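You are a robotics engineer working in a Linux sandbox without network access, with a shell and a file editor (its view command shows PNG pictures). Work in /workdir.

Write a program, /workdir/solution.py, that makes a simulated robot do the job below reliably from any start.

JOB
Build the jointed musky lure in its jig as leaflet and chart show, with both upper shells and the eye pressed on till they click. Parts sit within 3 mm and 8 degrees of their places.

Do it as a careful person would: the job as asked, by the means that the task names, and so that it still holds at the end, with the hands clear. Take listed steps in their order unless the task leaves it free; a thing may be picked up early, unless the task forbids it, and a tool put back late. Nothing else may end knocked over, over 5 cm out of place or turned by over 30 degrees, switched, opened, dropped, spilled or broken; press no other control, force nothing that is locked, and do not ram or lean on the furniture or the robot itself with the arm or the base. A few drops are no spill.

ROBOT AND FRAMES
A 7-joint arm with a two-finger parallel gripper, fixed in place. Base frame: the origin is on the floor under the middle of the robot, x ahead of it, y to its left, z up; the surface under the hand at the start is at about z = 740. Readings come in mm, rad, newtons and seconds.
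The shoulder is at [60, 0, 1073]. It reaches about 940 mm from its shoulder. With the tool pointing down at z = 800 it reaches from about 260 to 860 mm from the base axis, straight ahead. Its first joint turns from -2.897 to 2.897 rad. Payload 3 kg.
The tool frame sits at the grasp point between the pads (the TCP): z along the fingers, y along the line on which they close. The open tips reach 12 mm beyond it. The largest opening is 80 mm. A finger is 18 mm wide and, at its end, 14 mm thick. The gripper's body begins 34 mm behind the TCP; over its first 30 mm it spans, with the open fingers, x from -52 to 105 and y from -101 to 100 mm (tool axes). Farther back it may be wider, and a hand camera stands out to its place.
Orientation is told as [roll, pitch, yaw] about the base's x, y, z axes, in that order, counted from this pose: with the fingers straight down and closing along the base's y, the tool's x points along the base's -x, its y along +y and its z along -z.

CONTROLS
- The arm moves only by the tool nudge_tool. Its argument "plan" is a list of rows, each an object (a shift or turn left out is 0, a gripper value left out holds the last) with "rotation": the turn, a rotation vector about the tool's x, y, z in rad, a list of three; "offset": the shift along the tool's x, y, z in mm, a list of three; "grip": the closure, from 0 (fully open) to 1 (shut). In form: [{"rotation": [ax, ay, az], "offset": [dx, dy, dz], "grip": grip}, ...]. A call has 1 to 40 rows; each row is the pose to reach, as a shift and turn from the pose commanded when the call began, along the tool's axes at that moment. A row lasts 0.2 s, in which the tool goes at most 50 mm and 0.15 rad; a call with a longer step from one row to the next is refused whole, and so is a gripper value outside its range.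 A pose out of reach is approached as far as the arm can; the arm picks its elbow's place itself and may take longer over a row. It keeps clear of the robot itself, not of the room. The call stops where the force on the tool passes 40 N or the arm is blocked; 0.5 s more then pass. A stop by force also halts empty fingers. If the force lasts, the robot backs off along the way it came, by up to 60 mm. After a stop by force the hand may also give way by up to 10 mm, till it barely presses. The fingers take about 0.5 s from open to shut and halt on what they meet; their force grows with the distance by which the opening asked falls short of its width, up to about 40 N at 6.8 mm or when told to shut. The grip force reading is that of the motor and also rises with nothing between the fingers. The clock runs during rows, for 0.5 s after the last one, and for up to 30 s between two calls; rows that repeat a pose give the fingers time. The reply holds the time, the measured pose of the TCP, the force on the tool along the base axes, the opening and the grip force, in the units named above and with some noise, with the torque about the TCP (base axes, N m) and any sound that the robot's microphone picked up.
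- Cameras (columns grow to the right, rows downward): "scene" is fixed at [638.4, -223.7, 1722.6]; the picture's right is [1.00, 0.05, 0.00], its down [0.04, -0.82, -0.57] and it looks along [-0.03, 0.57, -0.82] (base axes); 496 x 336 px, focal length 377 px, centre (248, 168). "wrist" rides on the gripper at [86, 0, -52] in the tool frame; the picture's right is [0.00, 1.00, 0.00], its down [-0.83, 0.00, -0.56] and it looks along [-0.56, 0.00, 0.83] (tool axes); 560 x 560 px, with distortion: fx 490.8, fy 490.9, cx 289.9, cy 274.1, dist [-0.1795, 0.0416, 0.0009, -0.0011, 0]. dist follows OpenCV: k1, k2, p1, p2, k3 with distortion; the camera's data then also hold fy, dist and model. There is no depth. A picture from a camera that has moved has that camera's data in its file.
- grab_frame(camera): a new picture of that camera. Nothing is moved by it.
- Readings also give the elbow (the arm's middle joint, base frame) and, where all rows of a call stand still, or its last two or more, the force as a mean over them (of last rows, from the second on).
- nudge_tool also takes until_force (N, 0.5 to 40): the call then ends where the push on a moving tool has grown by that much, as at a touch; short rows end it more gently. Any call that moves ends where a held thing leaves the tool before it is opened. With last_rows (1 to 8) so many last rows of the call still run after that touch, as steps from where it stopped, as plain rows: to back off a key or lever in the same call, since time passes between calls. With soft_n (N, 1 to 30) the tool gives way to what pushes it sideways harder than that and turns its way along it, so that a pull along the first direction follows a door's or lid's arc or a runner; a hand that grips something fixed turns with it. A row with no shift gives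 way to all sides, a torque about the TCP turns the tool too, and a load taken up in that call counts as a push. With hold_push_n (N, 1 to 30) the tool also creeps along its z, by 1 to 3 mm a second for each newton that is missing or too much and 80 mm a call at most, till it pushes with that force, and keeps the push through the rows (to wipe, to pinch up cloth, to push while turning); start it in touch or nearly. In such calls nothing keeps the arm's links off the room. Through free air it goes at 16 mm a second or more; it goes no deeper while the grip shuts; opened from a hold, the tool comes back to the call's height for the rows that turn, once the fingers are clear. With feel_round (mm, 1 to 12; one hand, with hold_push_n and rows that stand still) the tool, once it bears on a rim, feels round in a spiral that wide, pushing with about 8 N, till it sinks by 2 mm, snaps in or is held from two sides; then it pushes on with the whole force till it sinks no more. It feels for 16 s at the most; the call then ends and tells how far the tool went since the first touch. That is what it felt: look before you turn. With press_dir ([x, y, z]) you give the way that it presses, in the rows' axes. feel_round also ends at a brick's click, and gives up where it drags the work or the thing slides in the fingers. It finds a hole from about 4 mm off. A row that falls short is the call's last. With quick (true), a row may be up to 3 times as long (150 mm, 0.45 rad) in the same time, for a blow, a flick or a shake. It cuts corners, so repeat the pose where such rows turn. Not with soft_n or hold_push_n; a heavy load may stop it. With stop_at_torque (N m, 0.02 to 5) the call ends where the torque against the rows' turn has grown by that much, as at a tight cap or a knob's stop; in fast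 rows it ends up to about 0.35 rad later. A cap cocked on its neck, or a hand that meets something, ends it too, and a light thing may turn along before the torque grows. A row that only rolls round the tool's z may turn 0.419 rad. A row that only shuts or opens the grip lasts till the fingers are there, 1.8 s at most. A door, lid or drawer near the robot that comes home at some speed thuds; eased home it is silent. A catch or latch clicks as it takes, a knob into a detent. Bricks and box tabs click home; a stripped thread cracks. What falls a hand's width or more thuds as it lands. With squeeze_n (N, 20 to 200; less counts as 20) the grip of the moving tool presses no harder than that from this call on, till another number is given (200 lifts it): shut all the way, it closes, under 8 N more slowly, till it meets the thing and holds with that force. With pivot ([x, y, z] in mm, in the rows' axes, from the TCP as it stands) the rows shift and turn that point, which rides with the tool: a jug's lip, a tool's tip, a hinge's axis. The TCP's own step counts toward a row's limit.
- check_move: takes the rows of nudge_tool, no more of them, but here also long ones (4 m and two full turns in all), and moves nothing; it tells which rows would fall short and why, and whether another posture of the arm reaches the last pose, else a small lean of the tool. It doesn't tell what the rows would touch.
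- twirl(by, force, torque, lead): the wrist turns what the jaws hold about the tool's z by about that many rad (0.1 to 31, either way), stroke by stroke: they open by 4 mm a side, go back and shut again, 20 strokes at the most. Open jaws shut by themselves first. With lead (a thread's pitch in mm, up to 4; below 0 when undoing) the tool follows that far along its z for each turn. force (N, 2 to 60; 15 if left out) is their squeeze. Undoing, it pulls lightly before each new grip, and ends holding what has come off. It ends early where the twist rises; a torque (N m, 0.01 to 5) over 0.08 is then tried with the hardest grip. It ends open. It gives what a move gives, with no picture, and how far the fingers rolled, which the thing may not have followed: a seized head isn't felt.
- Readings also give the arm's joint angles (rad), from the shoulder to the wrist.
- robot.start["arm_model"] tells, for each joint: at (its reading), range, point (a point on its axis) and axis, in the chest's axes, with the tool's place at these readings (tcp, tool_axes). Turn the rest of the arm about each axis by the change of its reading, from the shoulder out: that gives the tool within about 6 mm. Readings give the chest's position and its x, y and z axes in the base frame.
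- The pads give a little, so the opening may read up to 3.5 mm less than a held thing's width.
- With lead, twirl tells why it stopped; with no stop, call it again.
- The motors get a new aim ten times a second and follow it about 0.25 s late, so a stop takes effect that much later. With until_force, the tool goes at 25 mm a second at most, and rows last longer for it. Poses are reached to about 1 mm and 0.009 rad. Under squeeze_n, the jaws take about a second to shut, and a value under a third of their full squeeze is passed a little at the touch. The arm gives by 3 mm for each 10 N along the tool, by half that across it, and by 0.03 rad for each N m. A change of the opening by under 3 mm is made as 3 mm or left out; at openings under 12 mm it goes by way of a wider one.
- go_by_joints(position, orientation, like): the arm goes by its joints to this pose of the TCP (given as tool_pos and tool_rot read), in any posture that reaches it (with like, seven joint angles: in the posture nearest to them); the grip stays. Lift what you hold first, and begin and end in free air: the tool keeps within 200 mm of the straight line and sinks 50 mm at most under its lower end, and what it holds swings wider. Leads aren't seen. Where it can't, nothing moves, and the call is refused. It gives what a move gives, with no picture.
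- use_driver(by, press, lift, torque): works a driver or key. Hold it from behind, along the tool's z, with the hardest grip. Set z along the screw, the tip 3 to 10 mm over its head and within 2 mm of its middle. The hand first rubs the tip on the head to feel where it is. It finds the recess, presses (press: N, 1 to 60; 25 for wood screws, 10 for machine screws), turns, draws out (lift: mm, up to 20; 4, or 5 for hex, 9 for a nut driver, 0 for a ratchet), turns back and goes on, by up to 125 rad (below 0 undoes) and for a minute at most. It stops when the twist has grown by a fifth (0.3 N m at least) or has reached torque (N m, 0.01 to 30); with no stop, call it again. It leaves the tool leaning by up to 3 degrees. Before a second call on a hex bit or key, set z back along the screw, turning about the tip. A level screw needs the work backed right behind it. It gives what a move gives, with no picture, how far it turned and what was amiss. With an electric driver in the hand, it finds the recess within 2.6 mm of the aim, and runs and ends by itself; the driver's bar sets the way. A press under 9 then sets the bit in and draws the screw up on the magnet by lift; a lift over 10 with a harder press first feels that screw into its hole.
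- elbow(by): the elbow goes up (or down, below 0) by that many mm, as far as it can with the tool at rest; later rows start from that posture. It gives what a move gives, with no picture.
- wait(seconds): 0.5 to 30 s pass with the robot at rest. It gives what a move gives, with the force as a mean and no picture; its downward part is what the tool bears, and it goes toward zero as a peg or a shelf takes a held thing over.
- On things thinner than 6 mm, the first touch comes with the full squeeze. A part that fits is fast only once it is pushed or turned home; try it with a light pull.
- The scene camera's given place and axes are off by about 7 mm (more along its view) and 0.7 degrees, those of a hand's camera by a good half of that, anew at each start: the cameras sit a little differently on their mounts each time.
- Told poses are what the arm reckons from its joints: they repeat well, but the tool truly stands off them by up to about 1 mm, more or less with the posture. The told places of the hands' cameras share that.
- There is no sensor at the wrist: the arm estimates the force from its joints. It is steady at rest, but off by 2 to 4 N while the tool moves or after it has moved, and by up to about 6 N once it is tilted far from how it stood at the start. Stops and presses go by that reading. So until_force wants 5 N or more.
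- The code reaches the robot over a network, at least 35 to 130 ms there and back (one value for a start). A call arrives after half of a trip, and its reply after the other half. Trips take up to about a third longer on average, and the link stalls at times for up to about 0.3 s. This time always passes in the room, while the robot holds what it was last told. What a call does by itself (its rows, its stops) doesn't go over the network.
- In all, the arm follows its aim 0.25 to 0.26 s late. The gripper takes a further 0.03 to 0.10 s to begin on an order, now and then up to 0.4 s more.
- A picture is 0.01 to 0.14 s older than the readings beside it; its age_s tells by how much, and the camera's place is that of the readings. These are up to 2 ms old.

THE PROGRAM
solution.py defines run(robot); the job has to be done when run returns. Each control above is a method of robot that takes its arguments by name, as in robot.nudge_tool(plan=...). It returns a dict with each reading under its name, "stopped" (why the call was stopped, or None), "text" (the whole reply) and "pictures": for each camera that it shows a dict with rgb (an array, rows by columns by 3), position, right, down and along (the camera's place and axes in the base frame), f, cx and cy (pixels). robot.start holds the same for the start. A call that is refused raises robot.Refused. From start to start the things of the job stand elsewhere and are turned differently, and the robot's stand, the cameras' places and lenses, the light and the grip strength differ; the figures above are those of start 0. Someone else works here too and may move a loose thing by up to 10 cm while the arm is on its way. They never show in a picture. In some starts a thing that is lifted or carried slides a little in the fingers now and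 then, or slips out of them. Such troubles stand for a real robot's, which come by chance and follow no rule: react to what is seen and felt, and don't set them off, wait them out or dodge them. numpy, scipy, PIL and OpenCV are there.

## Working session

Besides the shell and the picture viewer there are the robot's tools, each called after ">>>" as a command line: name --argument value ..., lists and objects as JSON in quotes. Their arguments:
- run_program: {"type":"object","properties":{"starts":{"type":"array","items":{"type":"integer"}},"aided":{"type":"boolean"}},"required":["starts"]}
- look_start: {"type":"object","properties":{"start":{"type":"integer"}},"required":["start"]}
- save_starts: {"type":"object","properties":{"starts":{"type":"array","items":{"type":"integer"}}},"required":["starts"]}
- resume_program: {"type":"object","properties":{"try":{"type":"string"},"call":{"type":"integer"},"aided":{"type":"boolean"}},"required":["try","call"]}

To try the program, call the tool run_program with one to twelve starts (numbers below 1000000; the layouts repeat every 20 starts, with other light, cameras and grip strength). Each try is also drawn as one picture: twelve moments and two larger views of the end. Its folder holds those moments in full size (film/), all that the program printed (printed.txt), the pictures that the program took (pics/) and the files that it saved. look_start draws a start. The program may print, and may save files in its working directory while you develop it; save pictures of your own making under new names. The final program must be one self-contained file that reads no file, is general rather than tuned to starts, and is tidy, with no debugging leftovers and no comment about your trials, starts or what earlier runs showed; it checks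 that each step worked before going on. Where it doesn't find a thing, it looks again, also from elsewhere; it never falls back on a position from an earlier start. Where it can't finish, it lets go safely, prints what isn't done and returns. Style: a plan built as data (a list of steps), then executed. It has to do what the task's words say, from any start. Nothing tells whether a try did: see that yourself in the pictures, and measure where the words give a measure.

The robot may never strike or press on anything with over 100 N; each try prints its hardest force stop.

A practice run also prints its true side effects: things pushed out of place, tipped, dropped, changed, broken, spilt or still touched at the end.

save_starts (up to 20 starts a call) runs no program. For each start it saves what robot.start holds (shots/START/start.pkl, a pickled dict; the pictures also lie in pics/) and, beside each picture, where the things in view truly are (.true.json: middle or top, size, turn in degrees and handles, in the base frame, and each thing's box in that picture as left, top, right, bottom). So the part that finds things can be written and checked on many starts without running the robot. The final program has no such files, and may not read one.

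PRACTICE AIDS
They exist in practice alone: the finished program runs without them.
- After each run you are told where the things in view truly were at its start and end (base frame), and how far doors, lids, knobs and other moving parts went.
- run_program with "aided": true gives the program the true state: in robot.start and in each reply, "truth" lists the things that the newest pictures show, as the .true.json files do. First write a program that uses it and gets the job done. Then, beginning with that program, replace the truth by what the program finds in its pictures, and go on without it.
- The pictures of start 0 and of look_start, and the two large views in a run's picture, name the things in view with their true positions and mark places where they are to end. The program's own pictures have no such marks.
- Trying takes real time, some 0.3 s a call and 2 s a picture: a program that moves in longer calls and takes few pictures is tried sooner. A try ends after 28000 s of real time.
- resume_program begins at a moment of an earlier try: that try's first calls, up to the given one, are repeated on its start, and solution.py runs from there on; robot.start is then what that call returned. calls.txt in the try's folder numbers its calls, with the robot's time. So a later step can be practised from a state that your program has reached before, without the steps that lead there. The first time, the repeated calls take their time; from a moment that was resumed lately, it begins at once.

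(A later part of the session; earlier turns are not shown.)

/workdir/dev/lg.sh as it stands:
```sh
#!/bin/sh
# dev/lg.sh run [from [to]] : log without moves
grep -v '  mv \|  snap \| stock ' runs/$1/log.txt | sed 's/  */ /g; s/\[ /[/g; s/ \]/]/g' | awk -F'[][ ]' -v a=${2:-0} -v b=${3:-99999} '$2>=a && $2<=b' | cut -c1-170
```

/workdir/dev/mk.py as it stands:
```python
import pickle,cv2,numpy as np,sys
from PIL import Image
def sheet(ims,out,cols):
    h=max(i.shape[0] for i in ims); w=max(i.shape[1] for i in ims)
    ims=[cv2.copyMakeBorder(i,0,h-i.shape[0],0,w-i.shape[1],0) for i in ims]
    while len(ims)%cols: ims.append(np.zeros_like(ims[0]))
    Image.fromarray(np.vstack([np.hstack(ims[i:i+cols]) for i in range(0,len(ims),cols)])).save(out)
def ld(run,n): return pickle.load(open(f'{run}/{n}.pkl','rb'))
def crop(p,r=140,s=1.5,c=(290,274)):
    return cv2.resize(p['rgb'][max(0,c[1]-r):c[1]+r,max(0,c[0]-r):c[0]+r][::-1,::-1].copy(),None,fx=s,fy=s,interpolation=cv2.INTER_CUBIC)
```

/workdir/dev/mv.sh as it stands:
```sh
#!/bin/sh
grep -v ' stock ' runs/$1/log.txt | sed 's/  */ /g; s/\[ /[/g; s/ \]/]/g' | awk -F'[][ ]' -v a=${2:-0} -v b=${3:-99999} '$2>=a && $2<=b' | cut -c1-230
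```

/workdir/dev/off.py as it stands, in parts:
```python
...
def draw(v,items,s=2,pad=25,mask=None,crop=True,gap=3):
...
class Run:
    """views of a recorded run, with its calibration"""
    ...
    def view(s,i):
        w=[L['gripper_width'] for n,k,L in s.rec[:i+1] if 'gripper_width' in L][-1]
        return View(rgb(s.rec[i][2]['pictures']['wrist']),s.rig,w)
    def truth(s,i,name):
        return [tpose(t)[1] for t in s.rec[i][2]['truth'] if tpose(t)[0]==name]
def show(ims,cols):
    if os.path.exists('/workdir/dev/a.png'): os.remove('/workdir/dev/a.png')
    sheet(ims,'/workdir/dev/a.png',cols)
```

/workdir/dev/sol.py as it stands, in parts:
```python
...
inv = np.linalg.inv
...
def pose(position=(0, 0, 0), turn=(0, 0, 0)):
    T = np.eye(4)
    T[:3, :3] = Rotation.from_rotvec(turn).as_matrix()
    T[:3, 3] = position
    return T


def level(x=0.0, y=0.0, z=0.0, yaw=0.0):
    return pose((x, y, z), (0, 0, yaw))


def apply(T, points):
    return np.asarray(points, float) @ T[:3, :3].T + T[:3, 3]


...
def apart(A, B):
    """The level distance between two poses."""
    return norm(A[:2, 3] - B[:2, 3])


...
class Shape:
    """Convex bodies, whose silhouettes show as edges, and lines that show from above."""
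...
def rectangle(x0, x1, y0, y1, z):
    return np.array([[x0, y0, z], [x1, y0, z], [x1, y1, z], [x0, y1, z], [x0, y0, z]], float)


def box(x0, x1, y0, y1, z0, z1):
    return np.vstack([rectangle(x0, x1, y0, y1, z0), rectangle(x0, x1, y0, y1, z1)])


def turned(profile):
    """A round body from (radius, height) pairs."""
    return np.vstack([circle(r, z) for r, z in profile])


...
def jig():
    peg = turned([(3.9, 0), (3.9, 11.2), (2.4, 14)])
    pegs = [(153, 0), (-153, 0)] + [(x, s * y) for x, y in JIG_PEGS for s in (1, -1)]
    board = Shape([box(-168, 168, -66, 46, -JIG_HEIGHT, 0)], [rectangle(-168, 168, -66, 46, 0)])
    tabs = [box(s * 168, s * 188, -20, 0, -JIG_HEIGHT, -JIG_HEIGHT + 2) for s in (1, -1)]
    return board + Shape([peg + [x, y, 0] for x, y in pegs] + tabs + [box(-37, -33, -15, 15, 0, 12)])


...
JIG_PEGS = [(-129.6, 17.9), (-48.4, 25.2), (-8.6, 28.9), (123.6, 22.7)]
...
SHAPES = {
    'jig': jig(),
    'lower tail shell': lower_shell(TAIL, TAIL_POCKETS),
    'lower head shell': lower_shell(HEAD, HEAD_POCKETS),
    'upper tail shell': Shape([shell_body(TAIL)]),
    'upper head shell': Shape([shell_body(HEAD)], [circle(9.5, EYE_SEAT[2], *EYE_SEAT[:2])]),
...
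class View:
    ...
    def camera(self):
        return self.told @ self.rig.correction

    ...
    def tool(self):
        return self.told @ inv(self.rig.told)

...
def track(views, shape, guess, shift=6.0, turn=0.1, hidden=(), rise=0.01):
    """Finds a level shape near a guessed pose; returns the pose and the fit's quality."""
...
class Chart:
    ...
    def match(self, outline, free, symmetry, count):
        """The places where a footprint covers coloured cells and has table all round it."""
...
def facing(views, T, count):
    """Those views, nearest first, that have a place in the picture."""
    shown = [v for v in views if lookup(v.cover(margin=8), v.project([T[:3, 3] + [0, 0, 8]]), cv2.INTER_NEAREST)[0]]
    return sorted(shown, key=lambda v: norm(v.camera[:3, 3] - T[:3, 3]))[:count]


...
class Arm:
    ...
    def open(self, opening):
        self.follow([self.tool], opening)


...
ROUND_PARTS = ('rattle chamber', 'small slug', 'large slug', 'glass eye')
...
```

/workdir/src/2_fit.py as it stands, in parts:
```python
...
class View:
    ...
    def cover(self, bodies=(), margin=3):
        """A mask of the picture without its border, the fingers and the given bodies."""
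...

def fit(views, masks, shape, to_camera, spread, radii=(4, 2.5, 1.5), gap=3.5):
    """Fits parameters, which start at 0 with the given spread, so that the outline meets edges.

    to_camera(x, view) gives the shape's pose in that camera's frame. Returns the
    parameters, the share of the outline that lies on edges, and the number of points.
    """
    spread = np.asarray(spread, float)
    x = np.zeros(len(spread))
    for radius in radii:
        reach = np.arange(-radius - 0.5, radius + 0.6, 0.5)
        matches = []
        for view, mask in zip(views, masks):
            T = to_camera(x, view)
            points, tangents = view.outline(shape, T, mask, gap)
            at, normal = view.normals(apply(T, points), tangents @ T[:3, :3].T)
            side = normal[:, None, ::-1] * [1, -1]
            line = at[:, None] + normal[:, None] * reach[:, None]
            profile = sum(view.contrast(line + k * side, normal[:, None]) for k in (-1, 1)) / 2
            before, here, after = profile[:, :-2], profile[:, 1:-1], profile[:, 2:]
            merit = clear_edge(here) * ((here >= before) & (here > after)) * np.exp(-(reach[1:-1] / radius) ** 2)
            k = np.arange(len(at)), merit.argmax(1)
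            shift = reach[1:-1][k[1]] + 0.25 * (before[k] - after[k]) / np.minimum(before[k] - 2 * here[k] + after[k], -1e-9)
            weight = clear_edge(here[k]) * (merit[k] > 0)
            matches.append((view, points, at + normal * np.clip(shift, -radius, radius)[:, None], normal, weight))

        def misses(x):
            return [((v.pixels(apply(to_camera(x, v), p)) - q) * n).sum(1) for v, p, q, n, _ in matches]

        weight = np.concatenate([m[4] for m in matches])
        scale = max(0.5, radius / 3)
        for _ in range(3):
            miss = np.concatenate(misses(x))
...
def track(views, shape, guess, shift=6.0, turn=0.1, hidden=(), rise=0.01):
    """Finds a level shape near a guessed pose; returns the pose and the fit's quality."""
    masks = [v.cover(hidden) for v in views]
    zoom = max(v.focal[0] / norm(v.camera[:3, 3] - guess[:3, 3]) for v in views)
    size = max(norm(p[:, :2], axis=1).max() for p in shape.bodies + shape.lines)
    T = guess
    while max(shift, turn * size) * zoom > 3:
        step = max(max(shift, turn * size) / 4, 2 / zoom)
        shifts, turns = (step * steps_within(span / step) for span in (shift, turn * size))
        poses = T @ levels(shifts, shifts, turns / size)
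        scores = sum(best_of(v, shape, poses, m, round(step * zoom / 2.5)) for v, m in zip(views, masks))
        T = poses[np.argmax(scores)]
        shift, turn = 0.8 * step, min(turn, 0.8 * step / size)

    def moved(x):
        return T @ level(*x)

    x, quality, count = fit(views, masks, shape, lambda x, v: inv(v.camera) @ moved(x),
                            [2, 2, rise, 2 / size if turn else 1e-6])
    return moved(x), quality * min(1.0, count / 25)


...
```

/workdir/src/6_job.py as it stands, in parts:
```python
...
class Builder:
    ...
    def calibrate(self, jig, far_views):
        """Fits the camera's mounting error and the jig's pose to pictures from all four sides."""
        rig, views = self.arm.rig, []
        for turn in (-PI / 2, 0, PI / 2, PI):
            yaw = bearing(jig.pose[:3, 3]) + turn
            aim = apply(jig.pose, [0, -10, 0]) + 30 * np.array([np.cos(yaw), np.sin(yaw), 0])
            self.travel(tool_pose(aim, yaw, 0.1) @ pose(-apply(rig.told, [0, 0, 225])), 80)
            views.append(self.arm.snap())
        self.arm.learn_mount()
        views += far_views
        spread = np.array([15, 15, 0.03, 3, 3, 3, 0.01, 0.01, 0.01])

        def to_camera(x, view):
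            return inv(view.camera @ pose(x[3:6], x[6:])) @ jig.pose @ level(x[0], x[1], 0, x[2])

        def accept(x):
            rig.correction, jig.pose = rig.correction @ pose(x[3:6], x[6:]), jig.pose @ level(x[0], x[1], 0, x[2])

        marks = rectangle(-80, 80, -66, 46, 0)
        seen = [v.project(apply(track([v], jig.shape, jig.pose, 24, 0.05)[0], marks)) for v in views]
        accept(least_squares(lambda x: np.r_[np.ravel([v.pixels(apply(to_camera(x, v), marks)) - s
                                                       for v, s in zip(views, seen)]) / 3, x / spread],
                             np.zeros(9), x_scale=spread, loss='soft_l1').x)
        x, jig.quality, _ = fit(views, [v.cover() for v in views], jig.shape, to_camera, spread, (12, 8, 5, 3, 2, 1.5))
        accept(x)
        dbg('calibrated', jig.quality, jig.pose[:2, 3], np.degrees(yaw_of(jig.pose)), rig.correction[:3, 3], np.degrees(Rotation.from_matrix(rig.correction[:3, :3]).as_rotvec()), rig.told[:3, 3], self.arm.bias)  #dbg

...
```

View /workdir/dev/a.png

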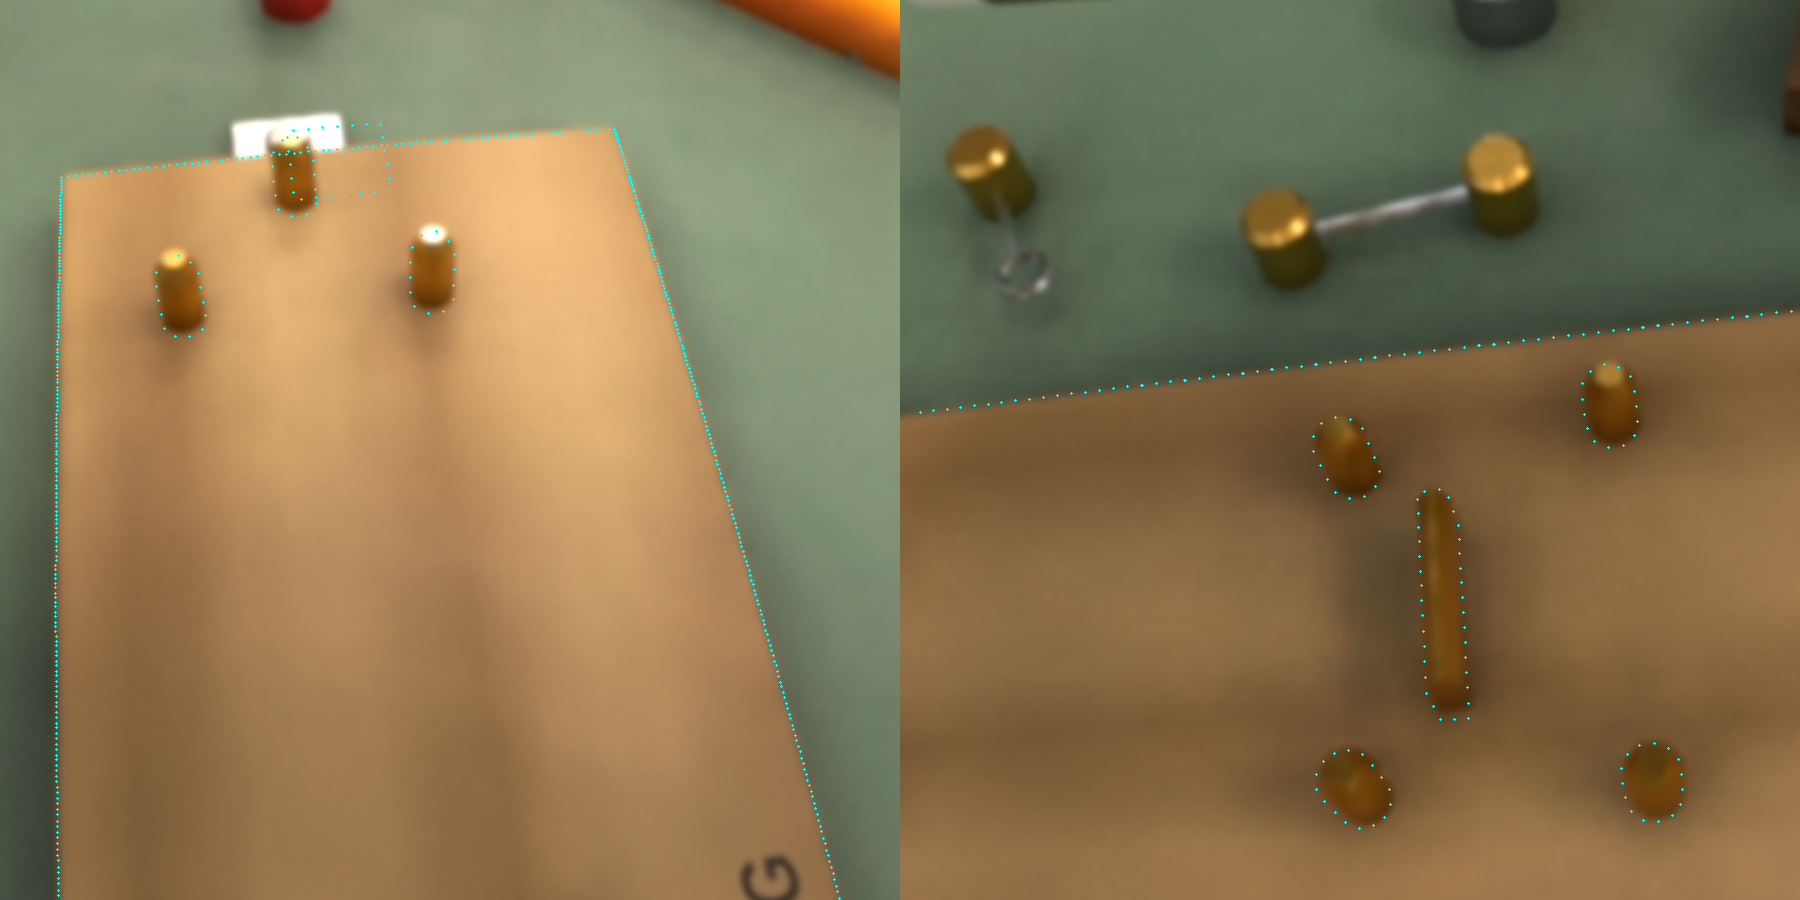

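```bash
cd /workdir && python3 - <<'EOF'
p='src/2_fit.py'; s=open(p).read()
s=s.replace('''def fit(views, masks, shape, to_camera, spread, radii=(4, 2.5, 1.5), gap=3.5):
    """Fits parameters, which start at 0 with the given spread, so that the outline meets edges.

    to_camera(x, view) gives the shape's pose in that camera's frame. Returns the
    parameters, the share of the outline that lies on edges, and the number of points.
    """''','''def fit(sights, spread, radii=(4, 2.5, 1.5), gap=3.5):
    """Fits parameters, which start at 0 with the given spread, so that outlines meet edges.

    A sight is a view, its mask, a shape, and a function of parameters and view that
    gives the shape's pose in the camera's frame. Returns the parameters, the share
    of the outlines that lies on edges, and the number of points.
    """''')
s=s.replace("for view, mask in zip(views, masks):\n            T = to_camera","for view, mask, shape, to_camera in sights:\n            T = to_camera")
s=s.replace("normal, weight))","normal, weight, to_camera))")
s=s.replace("apply(to_camera(x, v), p)) - q) * n).sum(1) for v, p, q, n, _ in matches]","apply(f(x, v), p)) - q) * n).sum(1) for v, p, q, n, _, f in matches]")
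s=s.replace('''fit(views, masks, shape, lambda x, v: inv(v.camera) @ moved(x),
''','''fit([(v, m, shape, lambda x, v: inv(v.camera) @ moved(x)) for v, m in zip(views, masks)],
''')
open(p,'w').write(s)
p='src/6_job.py'; s=open(p).read()
s=s.replace("fit(views, [v.cover() for v in views], jig.shape, to_camera, spread,","fit([(v, v.cover(), jig.shape, to_camera) for v in views], spread,")
open(p,'w').write(s)
EOF
for r in 0 17; do python3 -c "
import sys; sys.path.insert(0,'dev')
from off import *
Run('011_start$r')"; done; dev/lg.sh 011_start17 22 175 | cut -c1-150
```

```text
[22 37s] calibrated 0.81 [561.56 393.14] -44.96 [-0.98 3.3 2.75] [0.28 -0.36 0.13] [86.51 -0.01 -52.74] [-0.74 0.69 -0.36]
[22 37s] ===== lower tail shell
[22 37s] choose lower tail shell [453.39 613.95] cost 0.2 direct True open 60.4 [0. 0. 49.29]
[24 47s] look lower tail shell 0.4 moved [-1.01 -0.28] -0.06 | true [-0.6 0.7] dz 0.0 dyaw 0 tilt 0
[26 50s] choose lower tail shell [453.45 614.13] cost 0.2 direct True open 60.4 [0. 0. 49.46]
[28 54s] look lower tail shell 0.31 moved [-0.25 -0.14] -0.87 | true [0.2 1.] dz 0.0 dyaw -1 tilt 0
[30 57s] choose lower tail shell [453.38 613.96] cost 0.2 direct True open 60.4 [0. 0. 49.47]
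[32 61s] look lower tail shell 0.37 moved [-0.96 -0.21] -0.44 | true [-0.6 0.7] dz 0.0 dyaw -0 tilt 0
[34 64s] choose lower tail shell [453.41 613.9] cost 0.2 direct True open 60.4 [0. 0. 49.44]
[36 68s] look lower tail shell 0.36 moved [-1.06 -0.22] 0.23 | true [-0.6 0.7] dz 0.0 dyaw 1 tilt 0
[38 71s] choose lower tail shell [453.55 614.09] cost 0.2 direct True open 60.4 [0. 0. 49.43]
[40 75s] look lower tail shell 0.4 moved [-1.29 -0.39] 0.05 | true [-0.7 0.7] dz 0.0 dyaw 0 tilt 0
[42 78s] choose lower tail shell [453.54 614.03] cost 0.2 direct True open 60.4 [0. 0. 49.45]
[44 82s] look lower tail shell 0.35 moved [-0.62 -0.01] 0.16 | true [-0.1 1.] dz 0.0 dyaw 0 tilt 0
[46 85s] choose lower tail shell [453.43 613.86] cost 0.2 direct True open 60.4 [0. 0. 49.43]
[48 89s] look lower tail shell 0.27 moved [-0.74 -0.23] 0.5 | true [-0.3 0.6] dz 0.0 dyaw 1 tilt 0
[50 92s] choose lower tail shell [453.66 614.24] cost 0.2 direct True open 60.4 [0. 0. 49.48]
[52 96s] look lower tail shell 0.33 moved [-0.8 -0.14] -1.15 | true [-0.1 1.1] dz 0.0 dyaw -1 tilt 0
[54 99s] TROUBLE the lower tail shell does not lie still
[57 103s] choose lower tail shell [453.56 614.22] cost 0.2 direct True open 60.4 [0. 0. 49.68]
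[59 106s] look lower tail shell 0.32 moved [-0.71 -0.31] -1.29 | true [-0.1 0.9] dz 0.0 dyaw -1 tilt 0
[61 110s] choose lower tail shell [453.49 613.79] cost 0.2 direct True open 60.4 [0. 0. 49.45]
[63 113s] look lower tail shell 0.33 moved [-0.55 0.19] -1.06 | true [-0.1 1.] dz 0.0 dyaw -1 tilt 0
[65 116s] choose lower tail shell [453.33 614.1] cost 0.2 direct True open 60.4 [0. 0. 49.47]
[67 120s] look lower tail shell 0.36 moved [-0.8 -0.25] -0.53 | true [-0.5 0.9] dz 0.0 dyaw -0 tilt 0
[69 124s] choose lower tail shell [453.48 614.] cost 0.2 direct True open 60.4 [0. 0. 49.45]
[71 127s] look lower tail shell 0.32 moved [-1.04 -0.02] 0.36 | true [-0.6 1.] dz 0.0 dyaw 1 tilt 0
[73 130s] choose lower tail shell [453.72 613.99] cost 0.2 direct True open 60.4 [0. 0. 49.44]
[75 134s] look lower tail shell 0.43 moved [-0.34 -0.17] -0.18 | true [0.4 0.8] dz 0.0 dyaw 0 tilt 0
[79 139s] shut 37.6 38.4 0.38 [-1.11 -0.73 0.15] 0.68 | true [0.3 2.4] dz 0.0 dyaw -0 tilt 0
[82 143s] in hand 0.37 0.38 [0.04 0.02 -0.] -0.02 | true [-0.8 2.1] dz -0.3 dyaw -0 tilt 0
[84 148s] proud -0.23
[87 150s] check lower tail shell 0.38 [-0.65 -0.75] -0.25 | true [-0.9 0.1] dz 0.0 dyaw -0 tilt 0
[87 150s] ===== lower head shell
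[87 150s] choose lower head shell [314.01 569.95] cost 0.3 direct True open 75.98 [0. 0. 68.11]
[89 153s] look lower head shell 0.46 moved [-0.46 0.97] 0.39 | true [-0.5 1.9] dz 0.0 dyaw 1 tilt 0
[93 158s] shut 53.0 53.98 0.33 [-1.42 -0.43 0.05] 0.12 | true [-2.5 2.6] dz 0.0 dyaw 1 tilt 0
[94 159s] TROUBLE the lower head shell is not in the fingers
[97 164s] choose lower head shell [315.06 570.9] cost 6.89 direct False open 64.37 [0. 0. 74.39]
[99 168s] look lower head shell 0.64 moved [-0.38 -0.03] -0.52 | true [-0.3 0.9] dz 0.0 dyaw -1 tilt 0
[103 173s] shut 40.8 42.37 0.36 [-2.66 -0.15 -0.18] -0.89 | true [-2.2 1.1] dz 0.0 dyaw 1 tilt 0
[108 183s] choose lower head shell [153.04 592.74] cost 0.24 direct True open 75.98 [0. 0. 51.56]
[110 184s] look lower head shell 0.46 moved [0.83 0.73] -0.9 | true [-2.1 1.5] dz 0.0 dyaw -0 tilt 0
[114 189s] shut 53.0 53.98 0.35 [0.68 -0.88 -0.18] 0.04 | true [0.3 0.7] dz 0.0 dyaw -0 tilt 1
[117 196s] in hand 0.33 0.35 [-2.99 0.27 -0.03] 1.1 | true [-2.1 3.] dz -0.1 dyaw 1 tilt 1
[117 196s] TROUBLE the lower head shell has slid in the fingers
[122 207s] choose lower head shell [607.52 158.49] cost 0.48 direct True open 75.98 [0. 0. 117.64]
[124 209s] look lower head shell 0.49 moved [-3.66 -0.1] -0.53 | true [-1.1 1.4] dz 0.0 dyaw 0 tilt 0
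[124 209s] choose lower head shell [603.86 158.39] cost 0.47 direct True open 75.98 [0. 0. 117.]
[126 211s] look lower head shell 0.35 moved [-0.64 -0.85] -0.17 | true [-1.8 0.5] dz 0.0 dyaw 0 tilt 0
```

```bash
cd /workdir && cat > dev/t14.py <<'EOF'
from off import *
peg=turned([(3.9,0),(3.9,11.2),(2.4,14)])
pegs=[(153,0),(-153,0)]+[(x,s*y) for x,y in JIG_PEGS for s in (1,-1)]
board=Shape([box(-168,168,-66,46,-12,0)],[rectangle(-168,168,-66,46,0)]); P=Shape([peg+[x,y,0] for x,y in pegs])
def S(a,b,c): return np.diag([1+a,1+b,1+c,1])
for r,looks in (('011_start0',{'lower tail shell':[24]}),('011_start16',{'lower tail shell':[24]}),('011_start17',{'lower tail shell':[24,28],'lower head shell':[89]}),('011_start3',{'lower tail shell':[24,34]})):
  R=Run(r); far=[R.view(i) for i in range(2,15,2)]; cal=[R.view(i) for i in (16,18,20,22)]
  for free in (1e-6,0.03):
    def cam(x,v): return inv(v.camera@pose(x[:3],x[3:6]))
    sights=[]
    for v in cal+facing(far,R.jig,3):
        m=v.cover()
        sights+=[(v,m,board,lambda x,v: cam(x,v)@R.jig@level(x[6],x[7],0,x[8])@S(x[9],x[10],0)),(v,m,P,lambda x,v: cam(x,v)@R.jig@level(x[6]+x[14],x[7]+x[15],0,x[8])@S(x[11],x[12],x[13]))]
    spread=[3,3,3,.01,.01,.01,3,3,.01,.03,.03,.03,.03,.2,1,1,free]
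    for n,ii in looks.items():
        k=len(spread); spread+=[3,3,.03]; T=track([R.view(ii[0])],SHAPES[n],R.truth(ii[0],n)[0],3,.03,rise=2)[0]; T[2,3]=740
        for v in [R.view(i) for i in ii]+facing(far,T,2):
            sights.append((v,v.cover(),SHAPES[n],lambda x,v,T=T,k=k: cam(x,v)@T@level(x[k],x[k+1],0,x[k+2])@S(x[16],x[16],0)))
    x,q,n=fit(sights,spread,(10,8,5,3,2,1.5,1.5))
    print(r,round(q,2),'cam',x[:3],np.degrees(x[3:6]),'board',336*(1+x[9]).round(4),112*(1+x[10]).round(4),'pegs%',x[11:14]*100,x[14:16],'shell%',round(x[16]*100,2),(R.jig@level(x[6],x[7]))[:2,3])
EOF
python3 dev/t14.py
```

```text
011_start0 0.82 cam [-0.12 -0.73  2.24] [-0.1   0.04 -0.01] board 334.32 110.82400000000001 pegs% [-0.58 -1.07 -3.09] [0.39 0.18] shell% 0.0 [526.11 428.59]
011_start0 0.83 cam [-0.05 -0.19  0.55] [-0.02  0.02  0.  ] board 335.9664 111.6976 pegs% [-0.15 -0.47 -0.49] [0.34 0.14] shell% 2.01 [526.21 428.67]
011_start16 0.84 cam [ 0.25 -0.74  2.19] [-0.12 -0.08  0.06] board 334.3536 110.7792 pegs% [-0.43 -1.03 -1.55] [0.17 0.09] shell% 0.0 [563.55 392.04]
011_start16 0.85 cam [ 0.22 -0.39  1.15] [-0.06 -0.07  0.05] board 335.2944 111.3392 pegs% [-0.21 -0.65  0.48] [0.1  0.08] shell% 1.38 [563.6  392.02]
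011_start17 0.88 cam [-0.04 -0.9   2.2 ] [-0.14  0.01  0.03] board 334.1856 110.7568 pegs% [-0.53 -0.97 -1.25] [0.03 0.15] shell% 0.0 [561.54 392.95]
011_start17 0.88 cam [-0.08 -0.74  1.69] [-0.12  0.01  0.03] board 334.6224 111.0144 pegs% [-0.41 -0.75 -0.8 ] [0.07 0.16] shell% 0.48 [561.5  393.02]
011_start3 0.88 cam [ 0.13 -0.71  1.95] [-0.09 -0.04  0.06] board 334.6224 110.9584 pegs% [-0.49 -0.94 -0.12] [0.28 0.08] shell% 0.0 [526.18 429.45]
011_start3 0.89 cam [ 0.12 -0.4   1.14] [-0.05 -0.03  0.04] board 335.2608 111.3616 pegs% [-0.26 -0.63  0.96] [0.29 0.08] shell% 0.84 [526.22 429.54]
```

```bash
cd /workdir && cat > dev/t15.py <<'EOF'
from off import *
import re
for r in ('011_start3','011_start17'):
    R=Run(r); C0=R.rig.correction.copy(); L=open(R.dir+'/log.txt').read().split('\n'); pairs=[]
    for l in L:
        m=re.match(r'\[(\d+) \d+s\] look ([a-z ]+) 0',l)
        if m: last=(int(m[1]),m[2])
        m=re.match(r'\[(\d+) \d+s\] shut ([\d.]+)',l)
        if m and float(m[2])>5 and last[1]!='block with lip': pairs.append((last[0],int(m[1]),last[1]))
    pairs=[p for p in pairs if 'shell' not in p[2]][:12]
    for t in (0,0.6,1,1.3):
        R.rig.correction=C0@pose(t*np.array([0.05,-.77,2.15]),t*np.radians([-.11,-.02,.03])); d=[]; qs=[]
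        for i,j,n in pairs:
            a,b=R.view(i),R.view(j); T0=min(R.truth(i,n),key=lambda T:apart(T,b.tool)); turn=0 if n in ROUND_PARTS else .05
            A,q=track([a],SHAPES[n],T0,4,turn); B,q2=track([b],SHAPES[n],A,3,turn); d.append((B-A)[:3,3]@b.tool[:3,0]); qs.append((q,q2))
        print(r,t,np.array(d).round(1),np.median(d).round(2),np.mean(qs,0))
EOF
python3 dev/t15.py
```

```text
011_start3 0 [-2.2 -1.1 -1.2 -1.6 -0.8 -2.2 -1.6 -1.6 -0.9 -1.2  2.2 -0.8] -1.22 [0.72 0.54]
011_start3 0.6 [-1.  -0.3 -0.5 -0.8 -0.1 -1.2 -0.8 -0.9 -0.1 -0.5  2.6 -0.5] -0.51 [0.74 0.63]
011_start3 1 [-0.2  0.1 -0.1 -0.3  0.4 -0.5 -0.4 -0.4  0.3 -0.1  3.7 -0.6] -0.14 [0.73 0.65]
011_start3 1.3 [ 0.6  0.4  0.2 -0.1  0.7 -0.  -0.  -0.1  0.6  0.   3.2 -0.1] 0.13 [0.7  0.62]
011_start17 0 [-1.4 -1.7 -1.1 -1.6 -1.5 -1.3 -1.3] -1.38 [0.76 0.58]
011_start17 0.6 [-0.4 -0.7 -0.2 -0.6 -0.5 -0.3 -0.2] -0.41 [0.77 0.71]
011_start17 1 [ 0.  -0.2  0.4 -0.   0.   0.2  0.4] 0.04 [0.75 0.69]
011_start17 1.3 [0.3 0.1 0.8 0.3 0.4 0.6 0.9] 0.42 [0.71 0.56]
```

```bash
cd /workdir && grep ' stock ' runs/011_start3/log.txt | sed 's/array(//g; s/)//g; s/(//g; s/  */ /g; s/ shell//g' | cut -c1-330 | sed -n '2,4p;8,11p;22,40p'; dev/mv.sh 011_start3 373 377;  dev/mv.sh 011_start3 473 475; dev/mv.sh 011_start3 625 627; dev/lg.sh 011_start17 255 345 | cut -c1-150
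```

```text
[32 57s] stock ['lower head', [307., 427.], 0.82, 'lower head', [270., 437.], 0.36, 'lower tail', [229., 653.], 0.82, 'wire hanger', [325., 634.], 0.75, 'wire hanger', [336., 750.], 0.76, 'wire hanger', [288., 773.], 0.48]
[36 64s] stock ['lower head', [306., 427.], 0.84, 'lower tail', [229., 653.], 0.82, 'wire hanger', [325., 634.], 0.71, 'wire hanger', [336., 750.], 0.73, 'wire hanger', [290., 780.], 0.8]
[46 77s] stock ['lower head', [306., 427.], 0.84, 'lower tail', [234., 644.], 0.82, 'wire hanger', [324., 633.], 0.77, 'wire hanger', [336., 750.], 0.75, 'wire hanger', [290., 780.], 0.8]
[86 136s] stock ['lower head', [306., 428.], 0.88, 'upper head', [829., 261.], 0.77, 'upper tail', [725., 178.], 0.91, 'block with lip', [719., 435.], 0.68, 'wire hanger', [575., 501.], 0.76, 'wire hanger', [324., 634.], 0.74, 'wire hanger', [336., 750.], 0.79, 'wire hanger', [290., 780.], 0.67, 'wire hanger', [304., 808.], 0.6,
[104 161s] stock ['upper head', [829., 261.], 0.81, 'upper head', [810., 289.], 0.56, 'upper tail', [725., 178.], 0.92, 'block with lip', [719., 435.], 0.72, 'joint link', [298., 796.], 0.73, 'wire hanger', [575., 500.], 0.74, 'wire hanger', [324., 633.], 0.7, 'wire hanger', [335., 749.], 0.71, 'wire hanger', [358., 813.], 0.72,
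[120 185s] stock ['lower head', [307., 428.], 0.88, 'upper head', [829., 261.], 0.8, 'upper tail', [726., 177.], 0.91, 'joint link', [297., 792.], 0.7, 'wire hanger', [576., 501.], 0.71, 'wire hanger', [325., 634.], 0.77, 'wire hanger', [337., 750.], 0.71, 'wire hanger', [359., 815.], 0.7, 'glass eye', [504., 308.], 0.91, 'rattl
[124 202s] stock ['lower head', [306., 428.], 0.88, 'lower head', [268., 439.], 0.37, 'large slug', [425., 289.], 0.78]
[257 426s] stock ['lower head', [102., 657.], 0.78, 'upper head', [829., 261.], 0.81, 'upper tail', [725., 178.], 0.89, 'block with lip', [719., 435.], 0.72, 'joint link', [299., 796.], 0.77, 'wire hanger', [575., 500.], 0.71, 'wire hanger', [324., 633.], 0.7, 'wire hanger', [336., 749.], 0.68, 'wire hanger', [359., 813.], 0.75,
[273 450s] stock ['lower head', [103., 658.], 0.88, 'upper head', [830., 261.], 0.8, 'upper tail', [726., 178.], 0.92, 'block with lip', [720., 435.], 0.7, 'joint link', [297., 792.], 0.69, 'wire hanger', [576., 500.], 0.71, 'wire hanger', [325., 634.], 0.79, 'wire hanger', [336., 750.], 0.75, 'wire hanger', [358., 815.], 0.68, 
[277 469s] stock ['lower head', [103., 657.], 0.81, 'lower head', [ 74., 628.], 0.36]
[377 626s] stock ['glass eye', [504., 308.], 0.99, 'large slug', [424., 290.], 0.7]
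[391 643s] stock ['upper head', [830., 261.], 0.78, 'block with lip', [719., 436.], 0.68, 'wire hanger', [576., 501.], 0.74, 'wire hanger', [324., 634.], 0.74, 'wire hanger', [337., 750.], 0.8, 'wire hanger', [358., 814.], 0.64, 'glass eye', [504., 308.], 0.94, 'large slug', [424., 289.], 0.69]
[409 668s] stock ['upper head', [829., 261.], 0.79, 'upper head', [805., 295.], 0.43, 'upper tail', [725., 178.], 0.88, 'block with lip', [718., 435.], 0.71, 'wire hanger', [575., 500.], 0.69, 'wire hanger', [324., 633.], 0.67, 'wire hanger', [336., 750.], 0.71, 'wire hanger', [358., 814.], 0.74, 'small slug', [586., 264.], 0.68
[477 768s] stock ['wire hanger', [492., 555.], 0.56, 'glass eye', [504., 308.], 0.97]
[568 907s] stock ['upper head', [829., 261.], 0.79, 'upper head', [807., 295.], 0.46]
[584 928s] stock ['upper head', [829., 261.], 0.76, 'block with lip', [716., 426.], 0.62, 'glass eye', [503., 308.], 0.95]
[602 953s] stock ['upper head', [829., 261.], 0.8, 'upper head', [807., 294.], 0.5, 'block with lip', [719., 435.], 0.63]
[618 977s] stock ['upper head', [829., 261.], 0.76, 'block with lip', [717., 426.], 0.65, 'glass eye', [504., 308.], 0.91, 'large slug', [762., 733.], 0.51]
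[629 1004s] stock ['upper head', [681., 121.], 0.81, 'upper head', [654., 144.], 0.5]
[639 1017s] stock ['upper head', [642., 145.], 0.86, 'upper head', [615., 163.], 0.5]
[642 1021s] stock ['upper head', [642., 145.], 0.85]
[652 1039s] stock ['upper head', [642., 145.], 0.81, 'upper head', [616., 162.], 0.52]
[655 1043s] stock ['upper head', [643., 145.], 0.84]
[373 618s] mv [607.1 138.6 782.6] err [0.2 -0.4 0.6] F [1.3, -1.1, -1.7] w 13.5 q 0.97 -0.1
[374 621s] mv [573.4 305.4 799.6] err [103.1 -178. -12.4] F [1.2, -1.6, -1.3] w 0.0 q 1.06 -0.44 stopped in row 9: the held thing left the tool; the commanded pose is now the measured one
[374 621s] TROUBLE the move was stopped
[375 622s] mv [573.4 305.6 824.6] err [0. 0.2 0.] F [0.7, -2.0, -2.2] w 0.0 q 1.1 -0.46
[376 626s] mv [481.2 250.6 949.8] err [0.2 0.2 -0.2] F [1.5, -1.5, -1.2] w 80.1 q 1.36 0.43
[377 626s] snap [0.3 0.2 -0.]
[473 759s] mv [333.4 747.7 782.6] err [0.7 0.2 0.5] F [0.6, -0.7, -0.5] w 10.4 q 2.42 -2.18
[474 762s] mv [514.9 525. 801.9] err [-56.8 154.9 -10.2] F [1.5, -0.4, -0.9] w 0.0 q 2.29 -2.06 stopped in row 14: the held thing left the tool; the commanded pose is now the measured one
[474 762s] TROUBLE the move was stopped
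[475 764s] mv [514.7 524.9 826.5] err [-0.2 -0.1 -0.4] F [1.1, -0.5, -1.4] w 0.0 q 2.26 -2.06
[625 994s] mv [825.6 263.9 776.1] err [-0.4 -0.6 -0.3] F [0.7, -2.0, -2.5] w 53.3 q -0.6 -2.09
[626 997s] mv [649.6 106.1 778.2] err [0.2 1.1 1.8] F [1.1, -2.4, -0.1] w 0.0 q -0.61 -2.4 stopped in row 12: the held thing left the tool; the commanded pose is now the measured one
[626 997s] TROUBLE the move was stopped
[627 999s] mv [649.9 106. 803.5] err [0.3 -0.1 0.3] F [1.4, -2.3, -1.6] w 0.0 q -0.66 -2.39
[255 410s] shut 10.4 11.8 0.58 [-1.24 0.21 -0.56] -0.28 | true [1.7 3.1] dz 0.0 dyaw -2 tilt 1
[258 415s] in hand 0.54 0.58 [0.01 -0.04 -0.] 0.2 | true [0.8 3.3] dz -0.0 dyaw -2 tilt 1
[258 415s] refit lower tail shell 0.32 [1.12 1.52] -0.33 | true [-0.1 2.] dz 0.0 dyaw -0 tilt 0
[260 418s] proud 8.09
[261 428s] proud after feeling 0.39
[264 431s] check wire hanger 0.65 [1.28 0.68] 0.95 | true [-0.2 2.1] dz 0.0 dyaw -0 tilt 0
[264 431s] ===== wire hanger
[264 431s] choose wire hanger [198.69 479.87] cost 0.51 direct True open 27.8 [0. 0. 125.93]
[266 436s] look wire hanger 0.74 moved [-0.9 -0.14] -4.23 | true [-1. 0.1] dz 0.0 dyaw -0 tilt 0
[270 441s] shut 10.4 11.8 0.65 [-1.97 0.16 0.53] 0.78 | true [-2. -0.] dz 0.0 dyaw 1 tilt 0
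[273 446s] in hand 0.65 0.65 [-0.01 -0.02 -0.] 0.07 | true [-1.2 1.9] dz 0.3 dyaw 0 tilt 0
[273 446s] refit lower tail shell 0.34 [1.03 0.3] 1.69 | true [-1.2 0.7] dz 0.0 dyaw 1 tilt 0
[275 450s] proud 0.22
[278 453s] check wire hanger 0.68 [0.14 -0.68] -2.31 | true [-1.4 1.6] dz 0.0 dyaw -2 tilt 0
[278 453s] ===== wire hanger
[278 453s] choose wire hanger [528.52 652.98] cost 1.91 direct True open 27.8 [0. -5. 6.03]
[280 456s] look wire hanger 0.8 moved [0.46 0.52] 4.57 | true [0.1 1.3] dz 0.0 dyaw 2 tilt 0
[284 460s] shut 10.4 11.8 0.61 [-0.31 0.02 -0.08] -1.52 | true [0.6 3.1] dz 0.0 dyaw 0 tilt 0
[287 467s] in hand 0.57 0.61 [0.03 0.01 -0.] 0.35 | true [1.3 -1.3] dz 0.5 dyaw 1 tilt 0
[287 467s] refit lower head shell 0.46 [0.77 -0.93] 0.05 | true [0.8 0.2] dz 0.0 dyaw 0 tilt 0
[289 471s] proud 0.57
[292 474s] check wire hanger 0.72 [-1.27 1.] 2.13 | true [0.7 -0.9] dz 0.0 dyaw 2 tilt 0
[292 474s] ===== wire hanger
[292 474s] choose wire hanger [275.49 777.21] cost 1.97 direct True open 27.8 [0. 5. 165.51]
[295 484s] look wire hanger 0.71 moved [0.2 0.31] 14.94 | true [-1. -0.8] dz -0.0 dyaw 1 tilt 0
[295 484s] choose wire hanger [275.69 777.53] cost 2.01 direct True open 27.8 [0. 5. 165.46]
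[297 486s] look wire hanger 0.71 moved [-0.01 -0.03] -0.08 | true [-1. -0.8] dz -0.0 dyaw 1 tilt 0
[301 490s] shut 0.0 11.8 0.04 [2.05 -0.45 -0.21] 3.83 | true [62.3 25.4] dz 1.0 dyaw -18 tilt 90
[302 492s] TROUBLE the wire hanger is not in the fingers
[305 499s] choose wire hanger [218.74 756.92] cost 0.53 direct True open 27.8 [0. 0. 154.06]
[307 505s] look wire hanger 0.41 moved [-0.79 0.85] -3.63 | true [0.9 1.2] dz 1.0 dyaw -2 tilt 90
[309 511s] choose wire hanger [217.64 757.14] cost 0.53 direct True open 27.8 [0. 0. 154.2]
[311 517s] look wire hanger 0.33 moved [-0.26 1.21] -2.67 | true [0.3 1.6] dz 1.0 dyaw -1 tilt 90
[313 523s] choose wire hanger [217.01 757.25] cost 0.52 direct True open 27.8 [0. 0. 153.34]
[315 529s] look wire hanger 0.42 moved [0.5 0.34] -3.49 | true [0.5 1.1] dz 1.0 dyaw -3 tilt 90
[317 535s] choose wire hanger [217.24 757.19] cost 0.52 direct True open 27.8 [0. 0. 153.4]
[319 541s] look wire hanger 0.41 moved [0.08 0.54] -4.75 | true [0.5 1.5] dz 1.0 dyaw -4 tilt 90
[321 547s] choose wire hanger [217.06 757.66] cost 0.53 direct True open 27.8 [0. 0. 153.91]
[323 553s] look wire hanger 0.4 moved [0.56 0.23] -3.86 | true [0.6 1.4] dz 1.0 dyaw -3 tilt 90
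[325 558s] choose wire hanger [217.41 757.23] cost 0.53 direct True open 27.8 [0. 0. 153.81]
[327 564s] look wire hanger 0.43 moved [0.06 0.57] -5.97 | true [0.7 1.7] dz 1.0 dyaw -5 tilt 90
[331 569s] shut 0.0 11.8 0.41 [0.37 -0.32 1.34] -0.69 | true [0.3 1.6] dz 1.0 dyaw -1 tilt 90
[332 570s] TROUBLE the wire hanger is not in the fingers
[335 577s] choose wire hanger [217.8 756.98] cost 0.51 direct True open 27.8 [0. 0. 148.84]
[337 583s] look wire hanger 0.43 moved [0.14 0.87] -5.43 | true [1.7 1.6] dz 1.0 dyaw -5 tilt 90
[341 587s] shut 0.0 11.8 0.46 [0.09 0.35 1.04] -5.52 | true [0.8 1.3] dz 1.0 dyaw 0 tilt 90
[342 589s] TROUBLE the wire hanger is not in the fingers
[345 596s] choose wire hanger [218.52 755.91] cost 0.48 direct True open 28.0 [0. 0. 154.77]
```

```bash
cd /workdir && dev/mv.sh 011_start17 293 302; cat > dev/t16.py <<'EOF'
from off import *
R=Run('011_start17')
for i in range(292,303):
    n,k,L=R.rec[i]; print(i,n,L.get('joint angles'),L.get('elbow'),L.get('heard'),[(t['centre'],t['yaw'],t['tilt']) for t in L.get('truth') or [] if t['name']=='wire hanger' and t['centre'][1]>600])
show([draw(R.view(i),[],s=1,crop=False) for i in (297,301,307)],3)
for r in ('011_start3','011_start17'):
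    R=Run(r); E=np.array([L['elbow']+L['joint angles'] for n,k,L in R.rec if 'elbow' in L]); print(E.min(0),E.max(0)); print(E[np.argsort(E[:,2])[:3]])
EOF
python3 dev/t16.py
```

```text
[293 483s] mv [296.8 757.8 819.4] err [0.4 0.2 0.9] F [2.0, 2.4, -0.5] w 36.4 q 0.51 -2.46
[294 484s] mv [273. 772.5 818.2] err [0.4 0.3 0.6] F [1.2, 1.5, -0.5] w 36.4 q 0.54 -2.66
[295 484s] snap [0.3 -0.1 0.]
[295 484s] look wire hanger 0.71 moved [0.2 0.31] 14.94 | true [-1. -0.8] dz -0.0 dyaw 1 tilt 0
[295 484s] choose wire hanger [275.69 777.53] cost 2.01 direct True open 27.8 [0. 5. 165.46]
[296 486s] mv [272.1 772.5 817.8] err [-0.7 0. 0.2] F [1.8, 0.5, -0.6] w 36.4 q 0.54 -2.67
[297 486s] snap [0.4 -0.1 0.1]
[297 486s] look wire hanger 0.71 moved [-0.01 -0.03] -0.08 | true [-1. -0.8] dz -0.0 dyaw 1 tilt 0
[298 487s] mv [272.8 774.8 794.6] err [-1. 0.6 -0.1] F [-0.5, -0.3, 1.0] w 27.4 q 0.54 -2.68
[299 489s] mv [276.3 776.3 762.4] err [1.1 -0.3 -0.4] F [-0.7, 1.2, 1.5] w 27.4 q 0.51 -2.69
[300 490s] mv [276.3 776.3 762.4] err [0. 0. 0.] F [-0.6, 1.2, 1.4] w 0.0 q 0.52 -2.69
[301 490s] snap [0.1 -0.2 0.]
[301 490s] shut 0.0 11.8 0.04 [2.05 -0.45 -0.21] 3.83 | true [62.3 25.4] dz 1.0 dyaw -18 tilt 90
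[302 492s] mv [276.3 776.2 762.3] err [-0.1 0.1 -0.1] F [-0.7, 1.2, 1.4] w 28.0 q 0.51 -2.69
[302 492s] TROUBLE the wire hanger is not in the fingers
292 grab_frame None None None [([268.0, 787.0, 748.0], 134.0, 0)]
293 nudge_tool [0.991, 1.162, 0.51, 0.995, -0.581, 1.031, -2.461] [201.1, 288.9, 1131.9] None [([268.0, 787.0, 748.0], 134.0, 0)]
294 nudge_tool [1.028, 1.21, 0.541, 0.92, -0.606, 1.059, -2.663] [189.2, 297.0, 1117.9] None [([268.0, 787.0, 748.0], 134.0, 0)]
295 grab_frame None None None [([268.0, 787.0, 748.0], 134.0, 0)]
296 nudge_tool [1.023, 1.203, 0.541, 0.942, -0.611, 1.04, -2.665] [191.0, 295.0, 1121.2] None [([268.0, 787.0, 748.0], 134.0, 0)]
297 grab_frame None None None [([268.0, 787.0, 748.0], 134.0, 0)]
298 nudge_tool [1.044, 1.269, 0.536, 0.867, -0.606, 1.044, -2.684] [186.1, 300.1, 1099.0] None [([206.0, 762.0, 746.0], 156.0, 90)]
299 nudge_tool [1.07, 1.349, 0.513, 0.792, -0.613, 1.021, -2.686] [179.9, 304.0, 1073.0] None [([206.0, 762.0, 746.0], 156.0, 90)]
300 nudge_tool [1.07, 1.349, 0.515, 0.792, -0.613, 1.021, -2.686] [179.9, 304.0, 1073.0] None [([206.0, 762.0, 746.0], 156.0, 90)]
301 grab_frame None None None [([206.0, 762.0, 746.0], 156.0, 90)]
302 nudge_tool [1.07, 1.349, 0.513, 0.794, -0.613, 1.021, -2.686] [179.9, 304.0, 1073.0] None [([206.0, 762.0, 746.0], 156.0, 90)]
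[-153.8  -315.1  1047.8    -2.55   -1.42   -1.78    0.79   -1.66    0.2    -3.19] [ 384.2   322.1  1399.1     2.85    1.51    2.75    2.8     1.29    1.71    1.81]
[[ 223.7   281.   1047.8     0.82    1.51    1.03    0.87   -1.21    1.03    0.23]
 [ 223.7   281.   1047.8     0.82    1.51    1.03    0.87   -1.21    1.03    0.24]
 [ 124.    320.2  1060.1    -1.67   -1.38    2.74    0.96    0.51    0.29   -3.13]]
[ -62.9  -109.   1053.2    -0.42   -1.63   -2.3     0.79   -1.63    0.25   -2.81] [ 386.    306.   1399.1     2.86    1.35    0.72    2.79    0.34    1.54    1.42]
[[ 386.    -10.   1053.2     2.85   -1.63   -1.6     1.67   -1.63    1.54    0.38]
 [ 179.9   304.   1073.      1.07    1.35    0.52    0.79   -0.61    1.02   -2.69]
 [ 179.9   304.   1073.      1.07    1.35    0.51    0.79   -0.61    1.02   -2.69]]
```

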